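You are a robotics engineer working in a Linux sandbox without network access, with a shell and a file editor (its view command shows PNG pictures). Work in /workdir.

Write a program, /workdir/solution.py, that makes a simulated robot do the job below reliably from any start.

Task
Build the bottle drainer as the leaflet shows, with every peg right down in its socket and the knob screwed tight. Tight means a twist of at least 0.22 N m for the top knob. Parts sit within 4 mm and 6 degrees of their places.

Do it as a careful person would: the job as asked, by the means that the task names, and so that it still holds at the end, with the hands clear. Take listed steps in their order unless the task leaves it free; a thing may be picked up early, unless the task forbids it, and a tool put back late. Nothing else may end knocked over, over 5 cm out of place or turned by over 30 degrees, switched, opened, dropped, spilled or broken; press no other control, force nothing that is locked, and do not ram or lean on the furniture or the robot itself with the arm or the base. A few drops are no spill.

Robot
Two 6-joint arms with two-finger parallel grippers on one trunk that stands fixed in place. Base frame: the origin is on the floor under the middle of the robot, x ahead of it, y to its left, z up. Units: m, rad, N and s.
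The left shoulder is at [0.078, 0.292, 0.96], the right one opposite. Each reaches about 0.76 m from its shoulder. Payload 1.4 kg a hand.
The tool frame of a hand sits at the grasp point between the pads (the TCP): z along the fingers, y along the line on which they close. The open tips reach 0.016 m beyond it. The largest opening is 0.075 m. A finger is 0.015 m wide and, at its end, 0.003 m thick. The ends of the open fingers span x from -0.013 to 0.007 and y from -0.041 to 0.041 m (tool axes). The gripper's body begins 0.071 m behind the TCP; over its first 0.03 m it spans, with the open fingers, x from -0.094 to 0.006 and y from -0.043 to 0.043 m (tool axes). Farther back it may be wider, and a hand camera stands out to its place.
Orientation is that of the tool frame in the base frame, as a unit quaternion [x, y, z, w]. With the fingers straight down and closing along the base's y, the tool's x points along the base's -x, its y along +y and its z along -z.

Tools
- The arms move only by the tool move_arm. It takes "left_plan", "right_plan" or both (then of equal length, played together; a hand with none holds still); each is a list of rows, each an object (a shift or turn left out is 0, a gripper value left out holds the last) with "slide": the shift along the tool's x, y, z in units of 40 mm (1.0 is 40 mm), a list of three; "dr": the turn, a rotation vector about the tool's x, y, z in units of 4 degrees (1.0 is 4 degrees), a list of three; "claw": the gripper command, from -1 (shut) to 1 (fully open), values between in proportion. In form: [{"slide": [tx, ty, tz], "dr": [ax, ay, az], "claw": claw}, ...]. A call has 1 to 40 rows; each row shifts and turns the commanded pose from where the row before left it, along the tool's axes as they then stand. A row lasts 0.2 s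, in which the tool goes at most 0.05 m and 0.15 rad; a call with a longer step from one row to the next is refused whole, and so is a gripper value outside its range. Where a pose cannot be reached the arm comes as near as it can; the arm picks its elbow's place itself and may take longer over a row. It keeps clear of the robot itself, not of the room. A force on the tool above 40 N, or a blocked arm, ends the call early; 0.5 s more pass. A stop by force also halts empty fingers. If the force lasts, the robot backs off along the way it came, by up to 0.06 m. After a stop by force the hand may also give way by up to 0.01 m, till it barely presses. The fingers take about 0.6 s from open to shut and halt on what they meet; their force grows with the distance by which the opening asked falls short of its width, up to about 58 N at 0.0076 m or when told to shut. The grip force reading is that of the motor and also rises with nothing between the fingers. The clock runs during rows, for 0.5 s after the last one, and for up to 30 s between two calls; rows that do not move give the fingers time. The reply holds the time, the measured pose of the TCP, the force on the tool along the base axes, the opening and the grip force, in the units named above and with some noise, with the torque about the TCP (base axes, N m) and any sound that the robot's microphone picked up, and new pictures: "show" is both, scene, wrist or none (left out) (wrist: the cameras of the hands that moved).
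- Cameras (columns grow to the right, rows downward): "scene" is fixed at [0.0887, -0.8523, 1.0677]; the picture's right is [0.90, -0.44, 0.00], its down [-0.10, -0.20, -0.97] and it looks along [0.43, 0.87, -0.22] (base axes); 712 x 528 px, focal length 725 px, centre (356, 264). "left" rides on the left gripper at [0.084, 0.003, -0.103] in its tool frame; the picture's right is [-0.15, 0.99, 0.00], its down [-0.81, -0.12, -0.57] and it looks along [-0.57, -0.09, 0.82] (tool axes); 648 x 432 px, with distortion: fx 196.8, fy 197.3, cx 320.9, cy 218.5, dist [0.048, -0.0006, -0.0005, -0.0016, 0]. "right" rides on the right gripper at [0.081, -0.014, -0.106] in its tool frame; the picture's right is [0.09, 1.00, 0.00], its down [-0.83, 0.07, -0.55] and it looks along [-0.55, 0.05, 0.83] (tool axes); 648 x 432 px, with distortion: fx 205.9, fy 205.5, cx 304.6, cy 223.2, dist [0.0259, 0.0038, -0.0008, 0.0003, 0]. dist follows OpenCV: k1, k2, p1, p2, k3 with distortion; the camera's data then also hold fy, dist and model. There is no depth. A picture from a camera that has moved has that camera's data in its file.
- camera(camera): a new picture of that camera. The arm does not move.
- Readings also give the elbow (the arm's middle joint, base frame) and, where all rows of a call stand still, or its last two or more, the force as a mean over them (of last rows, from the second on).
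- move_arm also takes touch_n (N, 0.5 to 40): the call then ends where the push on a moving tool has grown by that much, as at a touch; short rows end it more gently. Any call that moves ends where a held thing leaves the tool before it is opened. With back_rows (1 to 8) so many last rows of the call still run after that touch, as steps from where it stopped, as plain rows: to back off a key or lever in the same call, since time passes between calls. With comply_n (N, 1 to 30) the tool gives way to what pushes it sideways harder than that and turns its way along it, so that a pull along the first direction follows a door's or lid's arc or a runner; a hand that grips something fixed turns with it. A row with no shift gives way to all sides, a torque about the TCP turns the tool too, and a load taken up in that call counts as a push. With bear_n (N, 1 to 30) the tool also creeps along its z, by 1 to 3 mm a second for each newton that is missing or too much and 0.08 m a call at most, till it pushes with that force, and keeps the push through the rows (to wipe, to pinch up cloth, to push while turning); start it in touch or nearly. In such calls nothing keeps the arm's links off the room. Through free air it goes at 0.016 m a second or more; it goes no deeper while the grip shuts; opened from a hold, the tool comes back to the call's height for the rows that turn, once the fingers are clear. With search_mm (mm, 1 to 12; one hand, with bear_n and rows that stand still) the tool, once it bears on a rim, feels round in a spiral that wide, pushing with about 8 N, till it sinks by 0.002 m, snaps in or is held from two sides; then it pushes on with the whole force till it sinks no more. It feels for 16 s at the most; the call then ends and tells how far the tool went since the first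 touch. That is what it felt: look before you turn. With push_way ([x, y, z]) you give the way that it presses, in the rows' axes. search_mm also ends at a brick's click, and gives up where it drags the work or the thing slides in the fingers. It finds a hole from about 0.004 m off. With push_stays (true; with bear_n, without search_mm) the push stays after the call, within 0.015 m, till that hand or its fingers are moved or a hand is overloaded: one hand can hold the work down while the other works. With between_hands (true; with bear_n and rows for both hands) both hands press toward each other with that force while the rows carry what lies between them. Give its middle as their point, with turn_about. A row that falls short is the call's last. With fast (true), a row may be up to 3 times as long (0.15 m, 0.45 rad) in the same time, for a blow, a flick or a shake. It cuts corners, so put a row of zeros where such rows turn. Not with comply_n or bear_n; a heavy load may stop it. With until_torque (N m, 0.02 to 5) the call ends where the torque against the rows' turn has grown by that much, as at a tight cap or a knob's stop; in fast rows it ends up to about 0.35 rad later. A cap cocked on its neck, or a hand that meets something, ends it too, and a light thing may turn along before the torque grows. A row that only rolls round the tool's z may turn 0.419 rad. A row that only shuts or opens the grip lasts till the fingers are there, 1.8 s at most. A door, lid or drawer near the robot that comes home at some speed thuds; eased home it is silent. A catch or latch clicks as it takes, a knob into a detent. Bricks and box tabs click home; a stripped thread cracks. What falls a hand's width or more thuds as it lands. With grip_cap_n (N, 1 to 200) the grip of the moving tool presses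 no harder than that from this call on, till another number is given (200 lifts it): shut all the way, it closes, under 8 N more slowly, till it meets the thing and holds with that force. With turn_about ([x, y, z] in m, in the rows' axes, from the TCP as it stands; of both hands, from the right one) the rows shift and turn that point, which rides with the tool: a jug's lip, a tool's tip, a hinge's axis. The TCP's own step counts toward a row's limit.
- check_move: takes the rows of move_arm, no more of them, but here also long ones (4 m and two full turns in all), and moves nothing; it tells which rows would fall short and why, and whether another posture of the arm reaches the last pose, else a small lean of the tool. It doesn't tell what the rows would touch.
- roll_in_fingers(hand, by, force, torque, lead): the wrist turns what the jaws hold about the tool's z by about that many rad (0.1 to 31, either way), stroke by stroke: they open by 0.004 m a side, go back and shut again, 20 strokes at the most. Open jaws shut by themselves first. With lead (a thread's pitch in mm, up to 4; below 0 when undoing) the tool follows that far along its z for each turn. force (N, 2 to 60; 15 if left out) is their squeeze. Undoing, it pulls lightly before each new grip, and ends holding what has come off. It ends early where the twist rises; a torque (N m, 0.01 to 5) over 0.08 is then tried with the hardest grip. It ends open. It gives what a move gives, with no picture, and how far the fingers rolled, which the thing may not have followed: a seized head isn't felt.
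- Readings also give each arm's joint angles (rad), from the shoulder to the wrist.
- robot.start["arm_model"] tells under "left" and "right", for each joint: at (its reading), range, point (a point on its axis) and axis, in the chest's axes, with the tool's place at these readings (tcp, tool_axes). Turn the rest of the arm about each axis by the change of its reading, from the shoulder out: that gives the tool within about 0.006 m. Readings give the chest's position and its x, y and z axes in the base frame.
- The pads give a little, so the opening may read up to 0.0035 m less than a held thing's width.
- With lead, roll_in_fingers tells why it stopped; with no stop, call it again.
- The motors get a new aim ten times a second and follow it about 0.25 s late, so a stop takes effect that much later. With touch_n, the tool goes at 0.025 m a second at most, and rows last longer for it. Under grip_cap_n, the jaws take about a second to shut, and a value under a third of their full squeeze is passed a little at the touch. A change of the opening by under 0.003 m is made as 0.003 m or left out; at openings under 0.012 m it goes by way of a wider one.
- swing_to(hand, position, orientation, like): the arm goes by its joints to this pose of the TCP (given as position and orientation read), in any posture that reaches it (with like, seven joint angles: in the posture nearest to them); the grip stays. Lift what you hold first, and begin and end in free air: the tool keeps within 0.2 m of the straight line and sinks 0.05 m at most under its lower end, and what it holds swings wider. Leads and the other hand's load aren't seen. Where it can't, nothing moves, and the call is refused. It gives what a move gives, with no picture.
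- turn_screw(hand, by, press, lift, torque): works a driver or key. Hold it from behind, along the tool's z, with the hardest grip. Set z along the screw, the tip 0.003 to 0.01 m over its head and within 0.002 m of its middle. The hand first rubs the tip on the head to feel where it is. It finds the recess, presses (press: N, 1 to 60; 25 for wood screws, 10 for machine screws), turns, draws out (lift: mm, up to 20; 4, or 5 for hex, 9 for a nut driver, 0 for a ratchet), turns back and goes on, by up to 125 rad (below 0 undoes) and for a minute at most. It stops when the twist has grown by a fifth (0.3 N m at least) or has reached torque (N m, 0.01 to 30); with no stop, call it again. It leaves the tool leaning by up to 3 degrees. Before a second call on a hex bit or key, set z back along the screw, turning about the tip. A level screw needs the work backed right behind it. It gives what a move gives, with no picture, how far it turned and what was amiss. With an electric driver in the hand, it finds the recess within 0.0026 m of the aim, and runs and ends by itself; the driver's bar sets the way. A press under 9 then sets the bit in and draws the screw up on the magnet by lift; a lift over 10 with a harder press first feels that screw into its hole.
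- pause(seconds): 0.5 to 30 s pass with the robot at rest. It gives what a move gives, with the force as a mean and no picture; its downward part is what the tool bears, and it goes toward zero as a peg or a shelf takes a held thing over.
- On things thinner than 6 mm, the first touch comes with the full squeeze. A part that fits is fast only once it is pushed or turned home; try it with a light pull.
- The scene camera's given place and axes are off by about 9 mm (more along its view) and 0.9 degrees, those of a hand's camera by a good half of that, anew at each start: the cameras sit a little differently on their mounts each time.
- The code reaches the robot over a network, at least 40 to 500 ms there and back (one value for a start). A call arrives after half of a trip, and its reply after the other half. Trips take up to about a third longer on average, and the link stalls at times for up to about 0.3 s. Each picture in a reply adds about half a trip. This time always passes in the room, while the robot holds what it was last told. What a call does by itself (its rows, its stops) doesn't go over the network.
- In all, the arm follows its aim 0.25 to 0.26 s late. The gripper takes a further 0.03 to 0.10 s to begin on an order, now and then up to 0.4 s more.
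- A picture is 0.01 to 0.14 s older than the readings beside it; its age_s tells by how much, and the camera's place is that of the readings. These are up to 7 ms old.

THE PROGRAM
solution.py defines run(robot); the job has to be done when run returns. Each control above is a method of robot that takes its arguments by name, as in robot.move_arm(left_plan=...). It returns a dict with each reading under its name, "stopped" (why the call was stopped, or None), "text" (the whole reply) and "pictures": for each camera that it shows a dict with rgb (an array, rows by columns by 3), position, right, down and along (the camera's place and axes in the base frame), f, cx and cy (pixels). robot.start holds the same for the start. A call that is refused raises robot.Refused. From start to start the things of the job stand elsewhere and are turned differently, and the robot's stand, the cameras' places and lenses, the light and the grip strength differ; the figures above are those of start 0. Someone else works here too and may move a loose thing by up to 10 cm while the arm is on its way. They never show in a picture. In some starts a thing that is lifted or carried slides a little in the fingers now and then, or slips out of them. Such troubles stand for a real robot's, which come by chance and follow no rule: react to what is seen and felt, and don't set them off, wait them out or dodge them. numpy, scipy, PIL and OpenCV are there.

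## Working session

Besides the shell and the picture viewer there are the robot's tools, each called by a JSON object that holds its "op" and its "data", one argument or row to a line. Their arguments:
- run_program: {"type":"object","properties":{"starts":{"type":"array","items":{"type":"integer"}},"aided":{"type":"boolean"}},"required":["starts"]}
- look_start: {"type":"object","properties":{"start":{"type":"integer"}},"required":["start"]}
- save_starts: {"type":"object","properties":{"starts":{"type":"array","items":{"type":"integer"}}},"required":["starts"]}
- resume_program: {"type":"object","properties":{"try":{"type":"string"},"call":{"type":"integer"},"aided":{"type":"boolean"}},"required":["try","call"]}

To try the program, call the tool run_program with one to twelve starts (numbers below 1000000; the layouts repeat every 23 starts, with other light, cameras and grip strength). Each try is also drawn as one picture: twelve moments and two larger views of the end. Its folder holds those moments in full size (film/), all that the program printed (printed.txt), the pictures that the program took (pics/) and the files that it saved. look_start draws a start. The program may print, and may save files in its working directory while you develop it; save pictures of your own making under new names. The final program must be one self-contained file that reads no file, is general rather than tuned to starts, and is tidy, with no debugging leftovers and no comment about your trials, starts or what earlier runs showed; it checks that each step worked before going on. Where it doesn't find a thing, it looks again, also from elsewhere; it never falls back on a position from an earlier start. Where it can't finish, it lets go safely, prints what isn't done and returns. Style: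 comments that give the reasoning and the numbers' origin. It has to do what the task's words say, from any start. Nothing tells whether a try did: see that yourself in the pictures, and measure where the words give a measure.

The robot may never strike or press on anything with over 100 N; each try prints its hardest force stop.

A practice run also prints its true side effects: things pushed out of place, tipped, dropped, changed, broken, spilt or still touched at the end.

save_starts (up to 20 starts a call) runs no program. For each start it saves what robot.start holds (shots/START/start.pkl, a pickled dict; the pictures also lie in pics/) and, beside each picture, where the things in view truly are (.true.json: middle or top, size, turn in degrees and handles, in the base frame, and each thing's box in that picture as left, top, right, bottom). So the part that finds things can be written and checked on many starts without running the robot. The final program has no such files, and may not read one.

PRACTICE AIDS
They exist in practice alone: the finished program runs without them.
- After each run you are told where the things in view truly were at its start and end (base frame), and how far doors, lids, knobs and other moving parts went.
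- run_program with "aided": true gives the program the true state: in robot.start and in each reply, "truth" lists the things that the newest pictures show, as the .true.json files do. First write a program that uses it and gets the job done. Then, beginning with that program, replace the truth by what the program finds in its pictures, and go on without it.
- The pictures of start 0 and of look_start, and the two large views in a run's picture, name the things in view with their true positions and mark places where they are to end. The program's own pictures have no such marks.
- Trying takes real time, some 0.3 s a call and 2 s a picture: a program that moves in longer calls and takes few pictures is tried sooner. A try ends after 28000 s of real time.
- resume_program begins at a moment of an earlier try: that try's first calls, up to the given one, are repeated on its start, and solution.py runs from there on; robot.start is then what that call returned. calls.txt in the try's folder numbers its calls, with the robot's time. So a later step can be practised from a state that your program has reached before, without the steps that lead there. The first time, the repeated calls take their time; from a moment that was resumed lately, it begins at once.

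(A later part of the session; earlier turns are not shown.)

```bash
cd /workdir; cat src/90_main.py
```

```text
# ---------------------------------------------------------------- the job

class Job(Turner):
    """Works through the leaflet's steps; each step goes on from whatever state a mishap has left."""

    def __init__(self, robot):
        super().__init__(robot)
        scene = self.scene
        self.stack = {part: Seat(part.name, self.dish, shift((BOSS + k * STACK) * EZ), POST - BOSS - k * STACK)
                      for k, part in enumerate([scene.green, scene.spacer, scene.red, scene.knob])}
        self.sockets = {hub: [Seat('peg', hub, T @ shift(-SOCKET * EZ), SOCKET) for T in MOUTHS[hub.name]]
                        for hub in (scene.green, scene.red)}
        self.holes = [Seat('peg', rack, T, RACK_TOP - T[2, 3]) for rack in scene.racks for T in RACK_HOLES]
        self.spots = []     # places on the table from which parts were taken
        self.home = None    # where the dish is meant to stand

    def steps(self):
        """What is to be done, in the leaflet's order: each step's name and its action."""
        def part(thing):
            return [(f'fit the {thing.name}', lambda: self.fill([self.stack[thing]], 1))]

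        def pegs(hub):
            return [(f'fit peg {n} in the {hub.name}', functools.partial(self.fill, self.sockets[hub], n))
                    for n in range(1, 7)] + [
                (f'look over the {hub.name}', lambda: self.inspect(hub)),
                (f'get every peg of the {hub.name} right down', lambda: self.fill(self.sockets[hub], 6))]

        scene = self.scene
        return [('raise the hands', self.wake), ('look over the table', self.survey), ('find the post', self.find_key),
                *part(scene.green), *pegs(scene.green), *part(scene.spacer), *part(scene.red), *part(scene.knob),
                ('screw the knob tight', lambda: self.tighten(self.stack[scene.knob])), *pegs(scene.red)]

    def held(self):
        return next(((arm, t) for arm in self.arms for t in self.scene.things if t.parent is arm.hand), None)

    def loose(self, name):
        fitted = [seat.part for seat in itertools.chain(self.stack.values(), *self.sockets.values())]
        return [t for t in self.scene.things if t.name == name and t not in fitted]

    def in_the_way(self, pegs):
        """Those of the pegs that keep the hands from a part that comes later."""
        for part, seat in reversed(self.stack.items()):
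            if part.parent is self.table:
                now, free = (self.options([part], [seat], [self.dish, *gone])[0] for gone in ([], pegs))
                log(1, '   way', part.name, round(now.cost, 1), round(free.cost, 1))
                if now.cost > free.cost + 2:
                    space = Space(self.scene, free.arm, self.opening(part.name))
                    balls = space.spheres(free.arm.hand.solve(LIFTS @ rigid(part.pose()) @ free.grip))
                    return [p for p in pegs if gaps(balls, p.shape.placed(p.pose()), 0.03).min() < 12 * MM]
        return []

    def plan(self, things, seats, easy=1.6):
        """The best way to bring one of the things to a seat; to make it easy, the drainer is turned or shifted."""
        for moves_left in range(4, -1, -1):
            options = self.options(things, seats)
            best = min(options, key=lambda option: option.cost)
            log(1, '   costs', [round(o.cost, 1) for o in options], best.arm and (best.arm.name, round(np.arctan2(-best.grip[2, 0], -best.grip[2, 2]) / DEG)))
            change = moves_left and best.cost > easy and self.better_place(things, seats, best.cost)
            if not change:
                return best
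            spin, move = change
            here = self.dish.pose()[:3, 3]
            if self.home is None or move.any() or norm(self.home - here) > 0.025:
                self.home = here + move
            handle = next(t for t in (self.scene.knob, self.scene.red, self.dish) if t.rides_on(self.dish))
            self.shove(handle, max(spin, -STROKE), (self.home - here) * [1, 1, 0])

    def track_down(self, peg, seats):
        """Looks for a fallen peg near where it fell; it may have dropped into a hole or a socket."""
        place = peg.fell_at
        near = [s for s in self.holes + seats if norm((s.pose(0)[:3, 3] - place)[:2]) < 0.08 and self.vacant(s, peg)]
        with contextlib.suppress(NoWay):
            if near:        # from a new side each time, since a peg behind a hole may seem to stand in it
                view = self.look_at(self.nearest(place)[0], place, 0.25, 30 * DEG, DICE.uniform(-40, 40) * DEG)
                fit = self.scene.likeliest(view, peg, near, lambda seat: peg.put(seat.parent, seat.local, IN_RACK), 6)
                log(1, '   in a hole?', round(fit.score, 2), round(fit.seen.sum()))
                if fit.score < 0.65 or fit.seen.sum() < 20:
                    peg.parent = None
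        with contextlib.suppress(Trouble):
            self.seek([peg], views=4)
        for seat in self.holes + seats if peg.parent else ():
            T = inv(seat.pose(0)) @ peg.pose()
            if angle(T[:3, 2], EZ) < 15 * DEG and norm(apply(inv(seat.pose(0)), peg.middle)[:2]) < 12 * MM:
                seat.put(peg, 0, 0)
                raise Trouble(f'the peg has dropped into the {seat.parent.name}')

    def choices(self, seats):
        """The parts that may go into these seats, in groups: the most urgent first."""
        def cost(thing):
            return min(option.cost for option in self.options([thing], seats))

        things = [t for t in self.loose(seats[0].name) if self.scene.located(t)]
        for thing in things:
            if thing.lying:
                before = cost(thing)
                thing.flip()
                if cost(thing) > before:
                    thing.flip()
                yield [thing]
        upright = [t for t in things if not t.lying]
        if seats[0].name == 'peg':
            yield self.in_the_way(upright)
        yield upright

    def fetch(self, seats):
        """Finds, takes and lifts a part for one of these seats."""
        name = seats[0].name
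        self.seek([self.dish])
        for peg in self.scene.pegs:
            if not peg.parent and name == 'peg':
                self.track_down(peg, seats)
        self.seek(self.loose(name))
        for things in filter(None, self.choices(seats)):
            cost, arm, thing, grip, _ = self.plan(things, seats)
            if np.isfinite(cost):
                if thing.parent is self.table and not thing.lying:
                    self.spots.append(thing.in_parent())
                self.take(arm, thing, grip)
                return self.lift(arm, thing)
        for thing in self.loose(name):
            if thing.lying:     # something else may have been taken for it
                thing.fall()
        raise Trouble(f'no hand can bring the {name} to its seat')

    def easiest(self, arm, thing, seats):
        """Of these seats, the one to which a part is brought most easily as it is held; None if to none."""
        space = Space(self.scene, arm, self.opening(thing.name), [thing], alone=True)
        costs = [seat.costs(space, inv(thing.in_parent())[None])[0, ::seat.period].min() for seat in seats]
        return seats[np.argmin(costs)] if np.isfinite(costs).any() else None

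    def set_down(self):
        """Puts a held part back where a part has stood; a peg into a rack or, failing that, on top of one."""
        if not self.held():
            return
        arm, thing = self.held()
        self.tries += 1
        seats = [Seat(thing.name, self.table, T, 0) for T in self.spots]
        if thing.name == 'peg':
            seats += [Seat('peg', rack, shift((0, y, RACK_TOP)), 0) for rack in self.scene.racks for y in mm(-22, 22)]
            seats = self.holes if self.tries < len(ASIDE) + 4 else seats
        seat = self.easiest(arm, thing, [seat for seat in seats if self.vacant(seat, thing)])
        if not seat:
            raise Trouble(f'there is no place to put the {thing.name} down')
        self.enter(arm, thing, seat)
        self.lower(arm, thing, seat)
        self.release(arm, thing, seat)

    def vacant(self, seat, thing):
        solids = merge(t.shape.placed(t.pose()) for t in self.scene.known() if t not in (thing, seat.parent))
        return gaps(carry(seat.pose(0), thing.shape.balls), solids, 0.01).min() > 5 * MM

    def fill(self, seats, count):
        """Fits parts till so many of these seats are filled, and checks that each is right down."""
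        while True:
            if not self.held():
                for seat in seats:
                    self.settle(seat)
            free = [seat for seat in seats if not seat.part]
            if len(seats) - len(free) >= count:
                return
            if not self.held():
                self.fetch(free)
            arm, thing = self.held()
            if self.tries and thing.name not in MOUTHS:
                self.cross_check(arm, thing)
            self.tries += 1
            seat = self.easiest(arm, thing, free)
            if not seat or self.tries >= len(ASIDE):
                self.set_down()
                raise Trouble(f"the {thing.name} couldn't be fitted as it sat in the fingers")
            self.enter(arm, thing, seat)
            {'peg': self.press_home, 'knob': self.start_knob}.get(thing.name, self.lower)(arm, thing, seat)
            self.release(arm, thing, seat)

    def settle(self, seat):
        """Looks till one view shows a part right down or three show that it isn't; then takes hold of it again."""
        thing, heights = seat.part, []
        if not thing or seat.checked:
            return
        point = apply(thing.pose(), GRIPS[thing.name].height * EZ)
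        for aside, arm in itertools.product((0, 40, -40), self.nearest(point)):
            with contextlib.suppress(NoWay):
                height = self.gauge(self.look_at(arm, point, 0.18, 35 * DEG, aside * DEG), seat)
                heights += [] if np.isnan(height) else [height]
            if len(heights) == 3 or min(heights, default=1) < seat.allowed:
                break
        # Where the pictures can't tell, it counts that the part was felt to go in.
        seat.checked = len(heights) < 3 or min(heights) < seat.allowed
        if seat.checked:
            return
        if np.isinf(np.median(heights)):
            seat.part = None
            thing.fall()
            raise Trouble(f'the {thing.name} is not in its seat')
        seat.repairs += 1
        option = self.plan([thing], [seat], easy=4)
        if np.isinf(option.cost):
            raise Trouble(f'the {thing.name} is not right down, and no hand can get at it')
        self.take(option.arm, thing, option.grip, unit(thing.pose()[:3, 2]))
        seat.part, self.over = None, seat
        if thing.name == 'peg':     # pulling it out would lift a loose hub, so it is set straight and pushed again
            self.press_home(option.arm, thing, seat)
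            self.release(option.arm, thing, seat)
        else:
            self.lift(option.arm, thing, 20 * MM - seat.offset(thing)[2])
        raise Trouble(f'the {thing.name} was not right down')

    def inspect(self, hub):
        """Gauges all of a hub's pegs once more. One camera alone sees some of them end on, or not at all."""
        point, seats = apply(hub.pose(), 0.07 * EZ), self.sockets[hub]
        for arm in self.nearest(point):
            with contextlib.suppress(NoWay):
                view = seats and self.look_at(arm, point, 0.22, 35 * DEG)
                for seat in seats:
                    seat.checked = self.gauge(view, seat) < seat.allowed
            seats = [seat for seat in seats if not seat.checked]

    def recover(self):
        """Frees the hands after a mishap; a part that is still held stays held."""
        for arm in self.arms:
            thing = next((t for t in self.scene.things if t.parent is arm.hand), None)
            if thing and not self.holds(arm, thing):
                # Over a seat it may have dropped into it; the next looks will tell.
                (self.over.receive if norm(self.over.offset(thing)[:2]) < 8 * MM else Thing.fall)(thing)
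                thing = None
                arm.bear(0)
            if not thing and arm.opening == 0:
                arm.jaws(min(OPEN, arm.hand.gap + SLACK))
            self.back_off(arm)

    def persist(self, what, step, attempts=12):
        """Tries a step till it works."""
        for _ in range(attempts):
            try:
                keep(self, '%03d' % DBG['calls'])
                self.recover()
                step()
                log(1, 'done', what, DBG['t'])
                return True
            except (Trouble, ValueError, IndexError) as why:    # the latter two: a fit or a plan without a solution
                print(f'Trying to {what}: {why}.')
                log(1, 'TROUBLE', what, why, 'P', DBG['n'], 'c', DBG['calls'], '<'.join(f.name for f in traceback.extract_tb(why.__traceback__)[::-1]))
        return False

    def clear_away(self):
        for arm in self.arms:
            self.park(arm)


def run(robot):
    """Builds the drainer; where a step fails for good, puts down what is held and tells what is left."""
    robot = Spy(robot)  # dev
    job = Job(robot)
    steps = job.steps()
    while steps and job.persist(*steps[0]):
        steps.pop(0)
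    job.persist('put down what is held', job.set_down)
    job.persist('clear the hands away', job.clear_away)
    print('Not done: ' + '; '.join(what for what, _ in steps) if steps else 'The drainer is built.')
```

```bash
cd /workdir; cat src/85_handle.py
```

```text
# ---------------------------------------------------------------- taking and fitting parts

WAYS = np.arange(30, 390, 15) * DEG     # the ways round a part; every fourth has the pads on a hexagon's flats

# How each part is taken: the height of the grasp point, its width there, its weight in N, and the
# least, best and greatest pitch of the hand against its axis. A pitched hand lets the post pass
# the gripper's body and gives the camera a view from the side.
Grip = collections.namedtuple('Grip', 'height width weight pitches')
GRIPS = {'peg': Grip(99 * MM, 13 * MM, 0.15, (10, 20, 70)),
         'spacer': Grip(45 * MM, 32 * MM, 0.3, (30, 45, 65)),
         'knob': Grip(24 * MM, 35 * MM, 0.3, (15, 35, 70)),
         'dish': Grip(178 * MM, 16 * MM, 0.0, (25, 40, 70)),
         **{name: Grip(48 * MM, 28 * MM, 1.8, (30, 50, 65)) for name in MOUTHS}}
SLACK = 15 * MM         # how much wider than a part the fingers open
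ABOVE = 45 * MM         # from this far above its grasp the hand comes straight down
ASIDE = mm(0, 0, 0, -2, 2)      # by try: later ones probe along the line of sight, where pictures tell least
LIFTS = np.array([shift(z * EZ) for z in (0, ABOVE / 2, ABOVE)])


class Seat:
    """Where a part belongs: its pose on the parent, and how far above that it first meets the parent."""

    def __init__(self, name, parent, local, entry):
        self.name, self.parent, self.local, self.entry = name, parent, local, entry
        self.period = 4 if name in MOUTHS else 1        # of the ways round, every so many fit
        self.sweep = 5 if name == 'knob' and entry else 0       # and by so many it is then turned in
        self.rest = entry * (name == 'knob')            # how proud it still is when it is let go
        self.part, self.checked, self.repairs = None, False, 0

    @property
    def allowed(self):
        """How proud its part may look.

        4 mm are allowed, and the pictures tell it to about 1 mm. A peg is easily pushed once more,
        so it is judged strictly at first.
        """
        return self.rest + mm(1.8, 2.8, 3.6)[min(2, self.repairs + (self.name != 'peg'))]

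    def pose(self, level):
        """The part's pose at this height above where it first meets the parent."""
        return rigid(self.parent.pose() @ self.local @ shift(self.entry * EZ)) @ shift(level * EZ)

    @property
    def depth(self):
        return self.entry * norm(self.parent.pose()[:3, 0])

    def offset(self, thing):
        """Where a part's foot is, seen from where it first meets the parent."""
        return apply(inv(self.pose(0)), thing.pose()[:3, 3])

    def way(self, thing):
        return heading(inv(self.pose(0)) @ thing.pose())

    def hand(self, thing, level, way=None):
        """The pose of the hand that has its part at this level, turned this way round or as it is."""
        return self.pose(level) @ turn((self.way(thing) if way is None else way) * EZ) @ inv(thing.in_parent())

    def put(self, thing, way, proud):
        """Takes a part to be in this seat. A peg can lean in a rack's wide hole, or while it isn't deep."""
        self.part, self.checked = thing, False
        thing.put(self.parent, self.local @ pose(rot(way * EZ), proud * EZ), np.zeros(6))
        lean = 3 if self.parent.name == 'rack' else 0.7 + 0.15 * proud / MM * (thing.name == 'peg')
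        sigma = spread(0.3, 4 if self.entry else 0.15, lean, 2.5 * (thing.name in MOUTHS))
        thing.belief.loosen(thing.at, adjoint(pose(self.local[:3, :3])) * sigma)

    def receive(self, thing):
        way = self.way(thing)
        self.put(thing, way - wrap(way, 60 * DEG), self.rest)

    @property
    def proud(self):
        """How far its part is from being right down."""
        return self.offset(self.part)[2] + self.depth

    def push(self, force):
        T = self.pose(0)
        return wrench(-force * T[:3, 2], T[:3, 3])

    def costs(self, space, grips):
        """For each grip (the hand's pose on the part), turned in 24 steps, how hard it is to fit the part."""
        levels = np.array([self.pose(z) for z in (0, 30 * MM, -min(self.depth, 42 * MM))])
        cost = space.cost(levels @ hinge(2, WAYS - WAYS[0])[:, None] @ grips[:, None, None])
        return np.max([np.roll(cost, k, 1) for k in range(self.sweep + 1)], axis=0)


Option = collections.namedtuple('Option', 'cost arm thing grip seat')


class Fitter(Crew):
    """Takes parts and fits them to their seats."""

    def __init__(self, robot):
        super().__init__(robot)
        self.tries = 0      # how often the held part has been offered to a seat
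        self.over = None    # the seat that it last left or was brought to

    def opening(self, name):
        return GRIPS[name].width * self.table.scale + SLACK

    def grips(self, thing):
        """The hand's poses on a part, by kind and by way round, and what speaks against each."""
        height, width, _, (least, best, most) = GRIPS[thing.name]
        if thing.lying:
            # The fingers' corners, 15 mm beyond the TCP and 7 mm beside it, stay 3 mm above the ground.
            pitch, deep = np.r_[-70:-20:10, 40:120:10][:, None], width / 2 * self.table.scale - 3 * MM
            short = 15 * MM - (deep - 7 * MM * np.abs(np.cos(pitch * DEG))) / np.abs(np.sin(pitch * DEG))
            against = 2.0 * (pitch < 0)     # the camera would see the part end on
        else:
            # Holding a broad part with only the fingers' ends gains some reach.
            pitch, short = np.array(list(itertools.product(
                range(least, most + 1, 5), mm(0, 9, 14) if width > 20 * MM else (0,)))).T[..., None]
            against = ((pitch - best) / 30) ** 2 + (short / (10 * MM)) ** 4
        poses = shift(height * self.table.scale * EZ) @ slant(WAYS, pitch * DEG)
        poses[..., 3] -= short[..., None] * poses[..., 2]
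        askew = {'dish': (0, np.inf, np.inf, np.inf), **dict.fromkeys(MOUTHS, (0, 0.7, np.inf, 0.7))}
        return poses, against + np.resize(askew.get(thing.name, 0), len(WAYS))

    def taking(self, arm, thing, ignore=()):
        """How hard each grip is to reach on a thing where it is."""
        grips, against = self.grips(thing)
        space = Space(self.scene, arm, self.opening(thing.name), [thing, *ignore], alone=True)
        return against + space.cost(LIFTS @ rigid(thing.pose()) @ grips[:, :, None])

    def options(self, things, seats, ignore=()):
        """For each seat, the easiest way to bring one of these things to it."""
        grips, best = self.grips(things[0])[0], {}
        for arm in self.arms:
            taking = np.array([self.taking(arm, thing, ignore) for thing in things])
            space = Space(self.scene, arm, self.opening(things[0].name), [*things, *ignore], alone=True)
            for seat in seats if np.isfinite(taking.min()) else ():
                fitting = seat.costs(space, grips[:, 0]).reshape(len(grips), -1, seat.period).min(1)
                cost = taking + np.tile(fitting, len(WAYS) // seat.period) + 0.3 * self.parked(arm)
                k, i, j = np.unravel_index(cost.argmin(), cost.shape)
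                if seat not in best or cost.min() < best[seat].cost:
                    best[seat] = Option(cost.min(), arm, things[k], grips[i, j], seat)
        return [best.get(seat, Option(np.inf, None, None, None, seat)) for seat in seats]

    def grasp(self, arm, thing, grip, way_in=EZ):
        """Comes down on a thing, guided by the hand's camera, and shuts the fingers on it."""
        def hand_at(lift):
            return shift(lift * way_in) @ rigid(thing.pose()) @ grip

        self.park(self.other(arm))
        self.go(arm, arm.hand.solve(hand_at(ABOVE)), self.opening(thing.name))
        self.confirm(arm, thing, hand_at)
        arm.way_out = arm.hand.pose()
        arm.slide(hand_at(0), free=True)
        self.close_in(arm, thing, hand_at)

    def confirm(self, arm, thing, hand_at):
        """Checks by a new picture that a thing is still where its grasp was planned."""
        planned = hand_at(0)
        view = self.look(arm)
        there = self.scene.located(thing) and self.scene.shows(view, thing, 0.45 if thing.lying else 0.3) is not False
        moved = norm((hand_at(0) - planned)[:3, 3]) > 10 * MM or norm(rotvec(hand_at(0) @ inv(planned))) > 0.2
        if not there and not moved and (thing.lying or thing.parent in self.scene.racks and not thing.parent.lost):
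            thing.fall()
        if moved or not there:
            raise Trouble(f'the {thing.name} is not where it was')

    def close_in(self, arm, thing, hand_at):
        """Shuts the fingers once a picture shows them to stand right."""
        for tries_left in range(4, -1, -1):
            self.confirm(arm, thing, hand_at)
            log(1, '   at grasp', ((inv(hand_at(0)) @ arm.hand.pose())[:3, 3] * 1e3).round(1))
            off = norm((hand_at(0) - arm.hand.pose())[:3, 3])
            # Friction leaves the hand some millimetres off; by far more only if something is in its way.
            if not (tries_left and 3.5 * MM < off < 20 * MM):
                break
            arm.slide(hand_at(12 * MM), free=True)
            arm.slide(hand_at(0), free=True)
        if off <= 3.5 * MM:
            if thing.lying:     # down to the ground, to have as much as can be between the pads
                arm.slide(hand_at(-4 * MM), 2 * MM)
            arm.jaws(0)
            log(1, '   shut', arm.hand.gap, round(GRIPS[thing.name].width * self.table.scale, 4))
        if not self.holds(arm, thing):
            if thing.lying:
                thing.fall()
            raise Trouble(f'the fingers did not get hold of the {thing.name}')

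    def holds(self, arm, thing):
        # The pads give by up to 3.5 mm, and a hub is 4 mm wider over its corners.
        return abs(arm.hand.gap - GRIPS[thing.name].width * self.table.scale) < 5 * MM

    def take(self, arm, thing, grip, way_in=EZ):
        """Grasps a part, which from then on rides on the hand."""
        self.grasp(arm, thing, grip, way_in)
        root = self.scene.root(thing)
        self.tries, self.over = int(thing.lying), Seat(thing.name, thing.parent, thing.in_parent(), 0)
        thing.pass_to(arm.hand)
        # Shutting fingers bring a part to their middle and set its axis along their pads.
        T, point = thing.local, GRIPS[thing.name].height * self.table.scale * EZ
        R = swing(T[:3, 2], T[:3, 2] * [1, 0, 1]) @ T[:3, :3]
        if thing.name in MOUTHS:
            R = R @ rot(wrap(np.arctan2(R[1, 1], R[1, 0]), 60 * DEG) * EZ)
        thing.local = pose(R, apply(T, point) * [1, 0, 1] - R @ point)
        self.doubt(thing, GRIPPED)
        if root is not thing:
            root.loosen(spread(2, 0, 0, 2))
        arm.bear(GRIPS[thing.name].weight * self.table.scale ** 3)

    def lift(self, arm, thing, height=ABOVE):
        arm.way_out = shift(height * EZ) @ arm.hand.pose()
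        self.back_off(arm)
        self.watch(arm, thing)

    def doubt(self, thing, sigma):
        """Allows for a held part having moved between the pads; a hub can also roll from flats to corners."""
        thing.loosen(sigma, pivot=np.zeros(3))
        if thing.name in MOUTHS:
            self.scene.belief.loosen(thing.at, 5 * sigma[3] * np.r_[0, 0, 0, thing.in_parent()[:3, 2]][:, None])

    def watch(self, arm, thing, over=None):
        """Looks how a part sits in the fingers, and at whatever else is in view."""
        if not self.holds(arm, thing):
            raise Trouble(f'the {thing.name} slipped out of the fingers')
        self.doubt(thing, 0.3 * GRIPPED * [1, 1, 1, 1, 2.5 if thing.name == 'peg' and self.tries < 2 else 1, 1])
        view, was = arm.view(), thing.in_parent()
        if over in (self.scene.green, self.scene.red) and self.tries < 2:
            self.scene.find_tip(view, thing)
        before = self.scene.belief.save()
        self.look(arm, view)
        if thing.name in MOUTHS or self.tries < 2:
            self.scene.second_try(view, before, [thing], lambda: self.doubt(thing, SLID))
        # Only a hub has edges enough for one camera to tell how it has slid.
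        now = thing.in_parent()
        along = (inv(now) - inv(was))[2, 3]
        slid = thing.name not in MOUTHS and (abs(along) > 2.5 * MM or angle(now[:3, 2], was[:3, 2]) > 4 * DEG)
        if self.tries < 2 and (slid or self.scene.shows(view, thing, 0.3) is False):
            thing.put(arm.hand, was, GRIPPED, pivot=np.zeros(3))
            self.tries = 1
            raise Trouble(f'the {thing.name} may have slid in the fingers')

    def cross_check(self, arm, thing):
        """Shows a held part to the other hand's camera, midway between the arms.

        Its own hand's camera lies in the plane in which it slides and pivots, and so hardly sees how.
        """
        other, was = self.other(arm), thing.in_parent()
        x, z, pitch = np.array(list(itertools.product((0.3, 0.36, 0.42), (0.92, 1.0, 1.08, 1.16), (20, 35, 50)))).T
        poses = slant(arm.side * 50 * DEG, pitch * DEG)
        poses[:, :3, 3] = np.c_[x, 0 * x, z]
        self.park(other)
        cost = Space(self.scene, arm).cost(poses[:, None], 29 * MM) + 3 * z
        self.go(arm, arm.hand.solve(poses[cost.argmin()]))
        self.go(other, Space(self.scene, other).viewpoint(other.camera, thing.middle, 0.22, 25 * DEG))

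        def pivoted(angle_):
            thing.put(arm.hand, turn(angle_ * EY) @ was, np.zeros(6))
            self.doubt(thing, SLID)

        self.doubt(thing, SLID)
        fit = self.scene.likeliest(self.look(other), thing, np.arange(-30, 31, 10) * DEG, pivoted, 15)
        log(1, '   crossed', round(fit.score, 2), round(fit.seen.sum()), ((thing.in_parent() @ inv(was))[:3, 3] * 1e3).round(1), (rotvec(thing.in_parent() @ inv(was)) / DEG).round(1))
        if fit.score < enough(thing):
            thing.put(arm.hand, was, GRIPPED, pivot=np.zeros(3))
        self.look(arm)

    def enter(self, arm, thing, seat):
        """Brings a held part over its seat, lines it up by eye and leads it in.

        The arm comes to rest a millimetre or two off, by chance. So the part goes down in small steps:
        the first ones teach the arm its lag, and each of the last is another chance at a light force.
        """
        def hand_at(level, twist=0.0):
            return seat.hand(thing, level, way + twist) @ shift(aside)

        def sinks(level, twist=0.0):
            arm.slide(hand_at(level, twist), 2.5 * MM)
            log(1, '   in', (seat.offset(thing) * 1e3).round(1), (rotvec(inv(seat.pose(0) @ turn(way * EZ)) @ rigid(thing.pose())) / DEG).round(1), arm.force)
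            return seat.offset(thing)[2] < level + 4.5 * MM and norm(seat.offset(thing)[:2]) < 6 * MM

        space = Space(self.scene, arm, self.opening(thing.name), [thing], alone=True)
        cost = seat.costs(space, inv(thing.in_parent())[None])[0, ::seat.period]
        way, aside = WAYS[cost.argmin() * seat.period] - WAYS[0], ASIDE[self.tries % len(ASIDE)] * EX
        self.over = seat
        self.park(self.other(arm))
        self.go(arm, arm.hand.solve(hand_at(30 * MM)))
        self.watch(arm, thing)
        log(1, '   at 30', (seat.offset(thing) * 1e3).round(1))
        arm.way_out = hand_at(30 * MM)
        arm.slide(hand_at(10 * MM), 4 * MM, free=True)
        self.watch(arm, thing, seat.parent)
        log(1, '   at 10', (seat.offset(thing) * 1e3).round(1))
        for level in mm(7, 4.5, 2.5, 1.5, 1):
            arm.slide(hand_at(level), 2.5 * MM, free=level > 2 * MM)
            log(1, '   near', (seat.offset(thing) * 1e3).round(1))
            if level < 3 * MM and norm(seat.offset(thing)[:2]) < 1.3 * MM + norm(aside):
                break
        if seat.entry > 10 * MM and not [sinks(level) for level in mm(-2.5, -4, -5.5, -8)][-1]:
            self.scene.root(seat.parent).loosen(spread(1, 0, 0, 1))
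            raise Trouble(f'the {thing.name} did not go in')
        if thing.name in MOUTHS and seat.entry:
            taper = (HEX_TOP - POST) * self.table.scale
            for twist in (0, 0, 4, -4, 8, -8, 13, -13, 19, -19):
                if sinks(taper - 10 * MM, twist * DEG):
                    return
                sinks(taper + 10 * MM)
                self.watch(arm, thing)
            raise Trouble(f'the {thing.name} does not pass onto the hexagon')

    def press_home(self, arm, thing, seat):
        """Pushes a peg in, harder and harder, till it is down."""
        # Aiming 3 mm ahead adds up to 8 N; from about 30 N on the peg slides between the pads.
        force, way = 4, seat.way(thing)
        while force < 26:
            before = seat.offset(thing)[2]
            arm.slide(seat.hand(thing, before - 3 * MM, way), MM, wrenches=seat.push(force))
            *aside, level = seat.offset(thing)
            log(1, '   push', force, (seat.offset(thing) * 1e3).round(1), round(seat.depth * 1e3, 1), (arm.force @ seat.pose(0)[:3, :3]).round(1))
            if np.hypot(*aside) > 12 * MM or force < 15 and level < -seat.depth - 8 * MM:
                raise Trouble('the peg has missed its socket')
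            # Under a hard push, the arm's give makes the peg seem up to 4 mm deeper than it is.
            if force >= 10 and before - MM < level < -seat.depth or force >= 19 and level < -seat.depth - 4 * MM:
                return
            force += 3 * (level > before - 5 * MM)

    def lower(self, arm, thing, seat):
        """Leads a part down the post as far as the open hand has room."""
        poses = np.array([seat.hand(thing, -z) for z in np.linspace(min(30 * MM, seat.depth), seat.depth, 50)])
        q, space = arm.hand.solve(poses), Space(self.scene, arm, self.opening(thing.name), [thing])
        barred = (arm.hand.leeway(q) < 0.03) | ~(space.clearance(np.nan_to_num(q)) > 4 * MM)
        arm.slide(poses[max(0, np.argmax(np.r_[barred, True]) - 1)])
        log(1, '   lowered', (seat.offset(thing) * 1e3).round(1), round(seat.depth * 1e3, 1), arm.force)

    def release(self, arm, thing, seat):
        """Lets a part go in its seat, looks how it has settled, and draws the hand off it."""
        arm.way_out = shift(max(ABOVE, -20 * MM - seat.offset(thing)[2]) * seat.pose(0)[:3, 2]) @ arm.hand.pose()
        arm.bear(0)
        seat.receive(thing)
        arm.jaws(self.opening(thing.name))
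        self.scene.root(thing).loosen(spread(1.5, 0, 0, 1.5))
        view = self.look(arm)
        compare(self)
        seat.checked = not seat.entry or self.gauge(view, seat) < seat.allowed
        self.back_off(arm)

    def gauge(self, view, seat):
        """How far a view shows a part to be from right down; inf if it isn't there, NaN if the view can't tell."""
        thing, before = seat.part, self.scene.save()
        way = seat.way(thing)
        # A peg's sides fit at any depth, and only its end tells, so each depth is tried.
        for deepest in sorted({SOCKET, max(SOCKET, seat.entry)}):
            fit = self.scene.likeliest(view, thing, np.arange(0, deepest, 5 * MM), lambda z: seat.put(thing, way, z), 8)
            doubt = np.sqrt(np.trace(self.scene.belief.P[thing.at, thing.at][:3, :3]))
            log(1, '   proud', round(seat.proud * 1e3, 1), round(fit.score, 2), round(fit.seen.sum()), round(doubt * 1e3, 1))
            if fit.score > (0.47 if thing.name == 'peg' else 0.33) and doubt < 1.5 * MM:
                return seat.proud
        self.scene.restore(before)
        # Where there is no such part, chance gives up to a quarter of its edges.
        return np.inf if fit.seen.sum() > 15 and fit.score < 0.3 else np.nan
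```

```bash
cd /workdir; cat src/88_turn.py src/80_job.py
```

```text
# ---------------------------------------------------------------- turning the knob and the dish
# The hand can't point straight down at the post's height, so it can't turn the knob by its wrist
# alone: the whole hand swings round the post instead.

STROKE = 120 * DEG      # about the most that an arm can swing round the post
STILL = np.zeros(3)
TIGHT = 0.22            # N m, as the task asks
FEIGNED = 0.14          # N m: the most that the joints' friction adds to the reading of the twist
SWAY = 20 * MM          # how far the dish is slid to and fro while it is turned
NEAREST = 0.46          # with its middle no nearer than this x, the dish is clear of the table's edge


class Turner(Fitter):
    """Screws the knob, and turns or shifts the whole drainer to bring a seat within easy reach."""

    def arc(self, T, spin, move=STILL, steps=None):
        """The poses of something that goes round the post by spin while the post shifts by move."""
        k = np.linspace(0, 1, steps or 2 + int(abs(spin) / 0.11 + norm(move) / 0.005))
        foot = shift(self.dish.pose()[:3, 3])
        about = foot @ hinge(2, k * spin) @ inv(foot)
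        about[:, :3, 3] += k[:, None] * move
        return about @ T[..., None, :, :]

    def plan_swing(self, handle, spin, move=STILL):
        """The arm and the grip on the handle that suit a swing best, and the share of it that they manage."""
        grips, plans = self.grips(handle)[0], []
        for arm in self.arms:
            taking = self.taking(arm, handle) + 0.3 * self.parked(arm)
            space = Space(self.scene, arm, self.opening(handle.name), self.scene.group(self.dish), alone=True)
            for share in (1, 0.75, 0.5, 0.3):
                poses = self.arc(rigid(handle.pose()) @ grips, share * spin, share * move, 5)
                cost = taking + space.cost(np.concatenate([LIFTS[-1] @ poses[:, :, -1:], poses], axis=2))
                plans.append((cost.min() - 4 * np.log(share), arm, grips.reshape(-1, 4, 4)[cost.argmin()], share))
        cost, arm, grip, share = min(plans, key=lambda plan: plan[0])
        log(1, '   swing plan', handle.name, round(spin / DEG), move, arm.name, round(cost, 1), share, round(np.arccos(-grip[2, 2]) / DEG))
        if np.isinf(cost):
            raise Trouble(f"no hand can swing the {handle.name}")
        return arm, grip, share

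    def let_go(self, arm, handle, spins, moved=True):
        """Opens the fingers after a swing, and finds by which of these angles the dish has turned."""
        arm.jaws(self.opening(handle.name))
        view, yaw = arm.view(), heading(self.dish.in_parent())
        self.dish.loosen(spread(3, 0, 0, 0))
        for hub in (self.scene.green, self.scene.red):
            if hub.parent is self.dish and moved:
                hub.loosen(spread(0.3, 0, 0.3, 2))      # the play on the hexagon
        self.scene.likeliest(view, self.dish, spins, lambda spin: self.dish.face(yaw + spin, 5 * DEG), 15)
        view = self.look(arm, view)
        log(1, '   turned', round(wrap(heading(self.dish.in_parent()) - yaw, 2 * np.pi) / DEG), self.dish.pose()[:2, 3])
        compare(self)
        return view

    def swing(self, arm, spin, wrenches):
        """Swings a hand that grips the knob round the post."""
        try:
            arm.follow(self.arc(arm.hand.pose(), spin)[1:], wrenches=wrenches)
        finally:
            arm.way_out = LIFTS[-1] @ arm.hand.pose()
        log(1, '   swung', arm.force, arm.torque, arm.hand.gap)

    def dragged(self, arm, start):
        """How far a hand that grips the drainer has shifted the post since it had this pose."""
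        post = np.r_[self.dish.pose()[:2, 3], start[2, 3]]
        return (apply(arm.hand.pose() @ inv(start), post) - post) * [1, 1, 0]

    def start_knob(self, arm, knob, seat):
        """Presses the knob on the stud and turns it; then tries with a light pull whether it has caught."""
        arm.slide(seat.hand(knob, -MM), MM, wrenches=seat.push(3))
        log(1, '   on stud', (seat.offset(knob) * 1e3).round(1), arm.force)
        self.swing(arm, -seat.sweep * 15 * DEG, seat.push(4))
        level = seat.offset(knob)[2]
        arm.slide(shift(8 * MM * EZ) @ arm.hand.pose(), 2 * MM, wrenches=seat.push(-4))     # well above the friction
        log(1, '   pulled', round((seat.offset(knob)[2] - level) * 1e3, 1), arm.force)
        if seat.offset(knob)[2] > level + 4 * MM:
            raise Trouble('the knob has not caught the thread')

    def tighten(self, seat):
        """Screws the knob down stroke by stroke, till it is so tight that the dish turns along."""
        def hand_at(lift):
            return shift(knob.pose()[:3, 3] + lift * EZ) @ grip

        knob = seat.part
        arm, grip, share = self.plan_swing(knob, -STROKE)
        spin, twists = -share * STROKE, [0]
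        self.grasp(arm, knob, grip)
        # Each stroke begins on the same side, however the dish turns.
        grip = pose(rigid(knob.pose())[:3, :3]) @ grip
        while True:
            start = arm.hand.pose()
            self.swing(arm, spin, seat.push(2))
            twists.append(arm.torque[2])
            firm = twists[-1] > TIGHT
            knob.loosen(spread(0.1, 1, 0, 0))
            if firm:
                self.dish.local = shift(self.dragged(arm, start)) @ self.dish.local
            self.let_go(arm, knob, np.linspace(0, spin, 13 if firm else 1), firm)
            log(1, '   knob', len(twists) - 1, round(seat.proud * 1e3, 1), twists[-1])
            # The nearer the readings are to the mark, the more strokes in a row have to pass it.
            if any(min(twists[-n:]) > TIGHT + (3 - n) * FEIGNED for n in (1, 2, 3)):
                break
            # The thread takes it down by 1.25 mm a turn, through the 8 mm of the stud.
            if len(twists) * -spin > 10 * 2 * np.pi:
                raise Trouble('the knob does not get tight')
            arm.follow(self.arc(hand_at(0), spin)[-2::-1], free=True)
            arm.way_out = LIFTS[-1] @ arm.hand.pose()
            self.close_in(arm, knob, hand_at)
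        self.back_off(arm)
        if seat.proud > 3.5 * MM:
            raise Trouble('the knob is stuck above the red hub')

    def shove(self, handle, spin, move):
        """Turns the drainer clockwise, which keeps the knob tight, and shifts it.

        The heavy dish takes 0.75 N m to turn, and at 0.5 N m the post's hexagon pries the fingers
        open. While it slides it turns much more easily, so it is walked round, to and fro.
        """
        arm, grip, share = self.plan_swing(handle, spin, move)
        spin, move = share * spin, share * move
        sway = max(SWAY * Shape.ring(12), key=lambda m: self.room(m + move / 2) - 0.1 * m[0]) * (spin != 0)
        self.grasp(arm, handle, grip)
        stations = list(self.arc(arm.hand.pose(), spin, move, 2 + int(abs(spin) / (11 * DEG) + norm(move) / 0.02))[1:])
        lift, drag, gap = 0 if handle.name in MOUTHS else 7, 9, arm.hand.gap
        for step in range(2 * len(stations) + 4):
            start, target = arm.hand.pose(), shift(sway * (step % 2 == 0)) @ stations[0]
            way = unit((target - start)[:3, 3] * [1, 1, 0])
            arm.slide(target, 5 * MM, wrenches=wrench(drag * way + lift * EZ, target[:3, 3], 0.4 * np.sign(spin) * EZ))
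            turned = turn(rotvec(arm.hand.pose() @ inv(start)) * EZ)
            self.dish.local = shift(self.dragged(arm, start)) @ self.dish.local @ turned
            arm.way_out = LIFTS[-1] @ arm.hand.pose()
            # The arm gives by 3 mm for each newton of friction that wasn't allowed for.
            short = (target - arm.hand.pose())[:3, 3] @ way
            drag = np.clip(drag + 0.6 * short / (3 * MM), 3, 20)
            log(1, '   walk', len(stations), round(short * 1e3, 1), round(drag, 1), ((arm.hand.pose() - target)[:3, 3] * 1e3).round(1), arm.force, arm.torque[2], round((arm.hand.gap - gap) * 1e3, 1))
            if arm.hand.gap < gap + 0.9 * MM and short < 6 * MM:
                if len(stations) == 1 and (step % 2 or not spin):
                    break
                stations = stations[1:] or stations
        # Only the round knob can have slipped between the pads.
        slips = np.arange(0, -spin * (handle.name == 'knob') + DEG, 10 * DEG)
        self.let_go(arm, handle, slips)
        self.back_off(arm)

    def room(self, move):
        """The gap, up to 12 mm, that the dish would have to the things around it after a shift."""
        solids = merge(t.shape.placed(t.pose()) for t in self.scene.known() if not t.rides_on(self.dish))
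        rim = np.c_[RIM * Shape.ring(48) + 0.022 * EZ, np.full(48, 3 * MM)]
        return gaps(carry(shift(move) @ self.dish.pose(), rim), solids, 12 * MM).min()

    def free_moves(self):
        """The shifts of the dish, toward the robot or aside, for which there is room."""
        x, least = self.dish.pose()[0, 3], min(8 * MM, self.room(STILL))
        for way in Shape.ring(16)[4:13]:
            for move in way * np.arange(0.02, 0.15, 0.02)[:, None]:
                if x + move[0] < min(NEAREST, x - MM) or self.room(move) < least:
                    break
                yield move

    def better_place(self, things, seats, cost):
        """A turn (for pegs) or shift of the drainer after which the next part is much easier to fit, or None."""
        if things[0].name == 'peg':
            changes = [(-spin, STILL) for spin in np.arange(30, 360, 30) * DEG]
        else:
            changes = [(0.0, move) for move in self.free_moves()]
        here, merit = self.dish.local, []
        for spin, move in changes:
            self.dish.local = shift(move) @ here @ turn(spin * EZ)
            costs = np.array([option.cost for option in self.options(things, seats)])
            merit.append(np.exp(-costs - 0.2 * abs(spin) - 12 * norm(move)).sum() * (costs.min() < cost - 1))
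        self.dish.local = here
        log(1, '   better place', np.round(merit, 2))
        return changes[np.argmax(merit)] if any(merit) else None
# ---------------------------------------------------------------- looking about

class Crew:
    """Both arms and what their cameras have shown."""

    # Views that together cover an arm's half of the table: x, y, the hand's pitch and its turn aside.
    SURVEY = (0.42, 0.42, 10, 0), (0.62, 0.46, 20, -30), (0.68, 0.2, 50, 25), (0.6, 0.04, 20, 0), (0.42, 0.12, 15, -25)

    def __init__(self, robot):
        self.scene = Scene()
        self.table, self.dish = self.scene.table, self.scene.dish
        self.arms = [Arm(robot, self.scene.belief, name, side) for name, side in (('left', -1), ('right', 1))]
        self.scene.cameras = [arm.camera for arm in self.arms]

    def other(self, arm):
        return self.arms[arm is self.arms[0]]

    def nearest(self, point):
        return sorted(self.arms, key=lambda arm: norm(point - shoulder(arm.side)))

    @staticmethod
    def rest(arm):
        """The posture in which an arm waits: drawn in, high, and turned away from the work."""
        return arm.hand.solve(shift((0.27, -0.47 * arm.side, 1.03)) @ slant(-0.7 * arm.side, 25 * DEG))

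    def parked(self, arm):
        return norm((self.rest(arm) - arm.hand.q) * LEVER) < 0.04

    def park(self, arm):
        if not self.parked(arm):
            arm.play(Space(self.scene, arm).route(self.rest(arm)), free=True)

    def go(self, arm, q, opening=None):
        space = Space(self.scene, arm, None if opening is None else max(opening, arm.opening))
        arm.play(space.route(q), opening=opening, free=True)

    @staticmethod
    def back_off(arm):
        """Leaves a tight place by the way noted for it, as far as the arm reaches."""
        goal, arm.way_out = arm.way_out, None
        for short in () if goal is None else (0, 0.2, 0.4, 0.6, 0.8):
            with contextlib.suppress(NoWay):
                return arm.slide(shift(short * (arm.hand.pose() - goal)[:3, 3]) @ goal, free=True)

    def look(self, arm, view=None):
        view = view or arm.view()
        T0 = arm.hand.pose()  # dev
        self.scene.update(view)
        trace(self, arm, view, T0)
        return view

    def look_at(self, arm, point, distance, pitch, aside=0.0):
        """Takes a picture of a point, with the other arm out of the way, and learns from it."""
        self.park(self.other(arm))
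        self.go(arm, Space(self.scene, arm).viewpoint(arm.camera, np.array(point), distance, pitch, aside))
        return self.look(arm)

    def wake(self):
        """Lifts both hands above the post's height."""
        for arm in self.arms:
            arm.relax()
            x, y, z = arm.hand.pose()[:3, 3]
            bearing = arm.side * arm.hand.q[0]
            up = arm.hand.solve(shift((x, y, max(z, 1.02))) @ slant(bearing, np.arange(10, 70, 10) * DEG))
            arm.play(np.linspace(arm.hand.q, up[np.argmax(arm.hand.leeway(up) > 0.1)], 7), opening=OPEN)

    def survey(self):
        """Looks over the whole table from above. This also measures the errors of arms and cameras."""
        taken = []
        for arm in self.arms:
            self.park(self.other(arm))
            for x, y, pitch, aside in self.SURVEY:
                point, space = np.array([x, -arm.side * y, self.table.height]), Space(self.scene, arm)
                self.go(arm, space.viewpoint(arm.camera, point, 0.36, pitch * DEG, arm.side * aside * DEG))
                taken.append((arm.view(), [(a.hand.motors, a.hand.drive) for a in self.arms]))
        self.study(taken)

    def study(self, taken):
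        """Finds the things in the survey's pictures.

        A picture that is fitted from a poor guess can mislead the next ones. So they are gone through
        in several orders, each time twice, and the result that agrees best with all of them is kept.
        """
        def go_through(pictures):
            for view, postures in pictures:
                for arm, posture in zip(self.arms, postures):
                    arm.hand.moved(*posture)
                scene.update(view)
            return sum(hits - 0.35 * seen for view, _ in pictures for hits, seen, _ in view.report.values())

        scene, results = self.scene, []
        for camera in scene.cameras:
            camera.calibrate([view for view, _ in taken if view.camera is camera])
        blank, prior = scene.save(), scene.belief.P.copy()
        for first in (2, 4, 7, 9):
            scene.restore(blank)
            for _ in range(2):
                scene.belief.P = prior.copy()
                for thing in scene.standing():
                    thing.parent = None
                go_through(taken[first:] + taken[:first])
            results.append((go_through(taken), scene.save()))
        log(1, '   study', [round(t[0]) for t in results])
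        DBG['results'] = results  # dev
        scene.restore(max(results, key=lambda result: result[0])[1])

    def seek(self, things, views=None):
        """Looks for any one of these things: where it was last, then over the whole table from three angles."""
        def found():
            return any(scene.located(t) for t in things)

        scene, thing, ratings = self.scene, things[0], []
        if found():
            return
        if thing.name in RODS and thing.parent is self.table:
            thing.fall()
        place = thing.pose()[:3, 3] if thing.base else thing.fell_at
        last = [] if place is None else [(*place[:2], *how) for how in ((25, 0), (25, 45), (25, -45), (0, 0))]
        table = [(x, side * y, pitch + raised, turned - side * aside)
                 for raised, turned in ((0, 0), (15, 45), (15, -45))
                 for side in (1, -1) for x, y, pitch, aside in self.SURVEY]
        for x, y, pitch, aside in (last + table)[:views]:
            point = np.array([x, y, self.table.height])
            with contextlib.suppress(NoWay):
                view = self.look_at(self.nearest(point)[0], point, 0.33, pitch * DEG, aside * DEG)
                if thing.name in RODS and not thing.parent:
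                    ratings.append(scene.ridges(view))
                    if len(ratings) > 2:
                        scene.find_fallen(view, thing, ratings[-5:], point)
            if found():
                return
        raise Trouble(f"the {thing.name} can't be found")

    def find_key(self):
        """Finds which way the post's hexagon faces, from its edges in a close view."""
        for thing in [self.dish, *self.scene.racks]:
            self.seek([thing])
        self.scene.surveyed = True
        point = apply(self.dish.pose(), 0.13 * EZ)
        view = self.look_at(self.nearest(point)[0], point, 0.14, 45 * DEG)
        if not self.scene.shows(view, self.dish):
            raise Trouble('the dish is not where it was')
        self.dish.shape = KEYED_DISH
        self.scene.likeliest(view, self.dish, np.arange(0, 60, 10) * DEG, lambda yaw: self.dish.face(yaw, 10 * DEG), 0)
```

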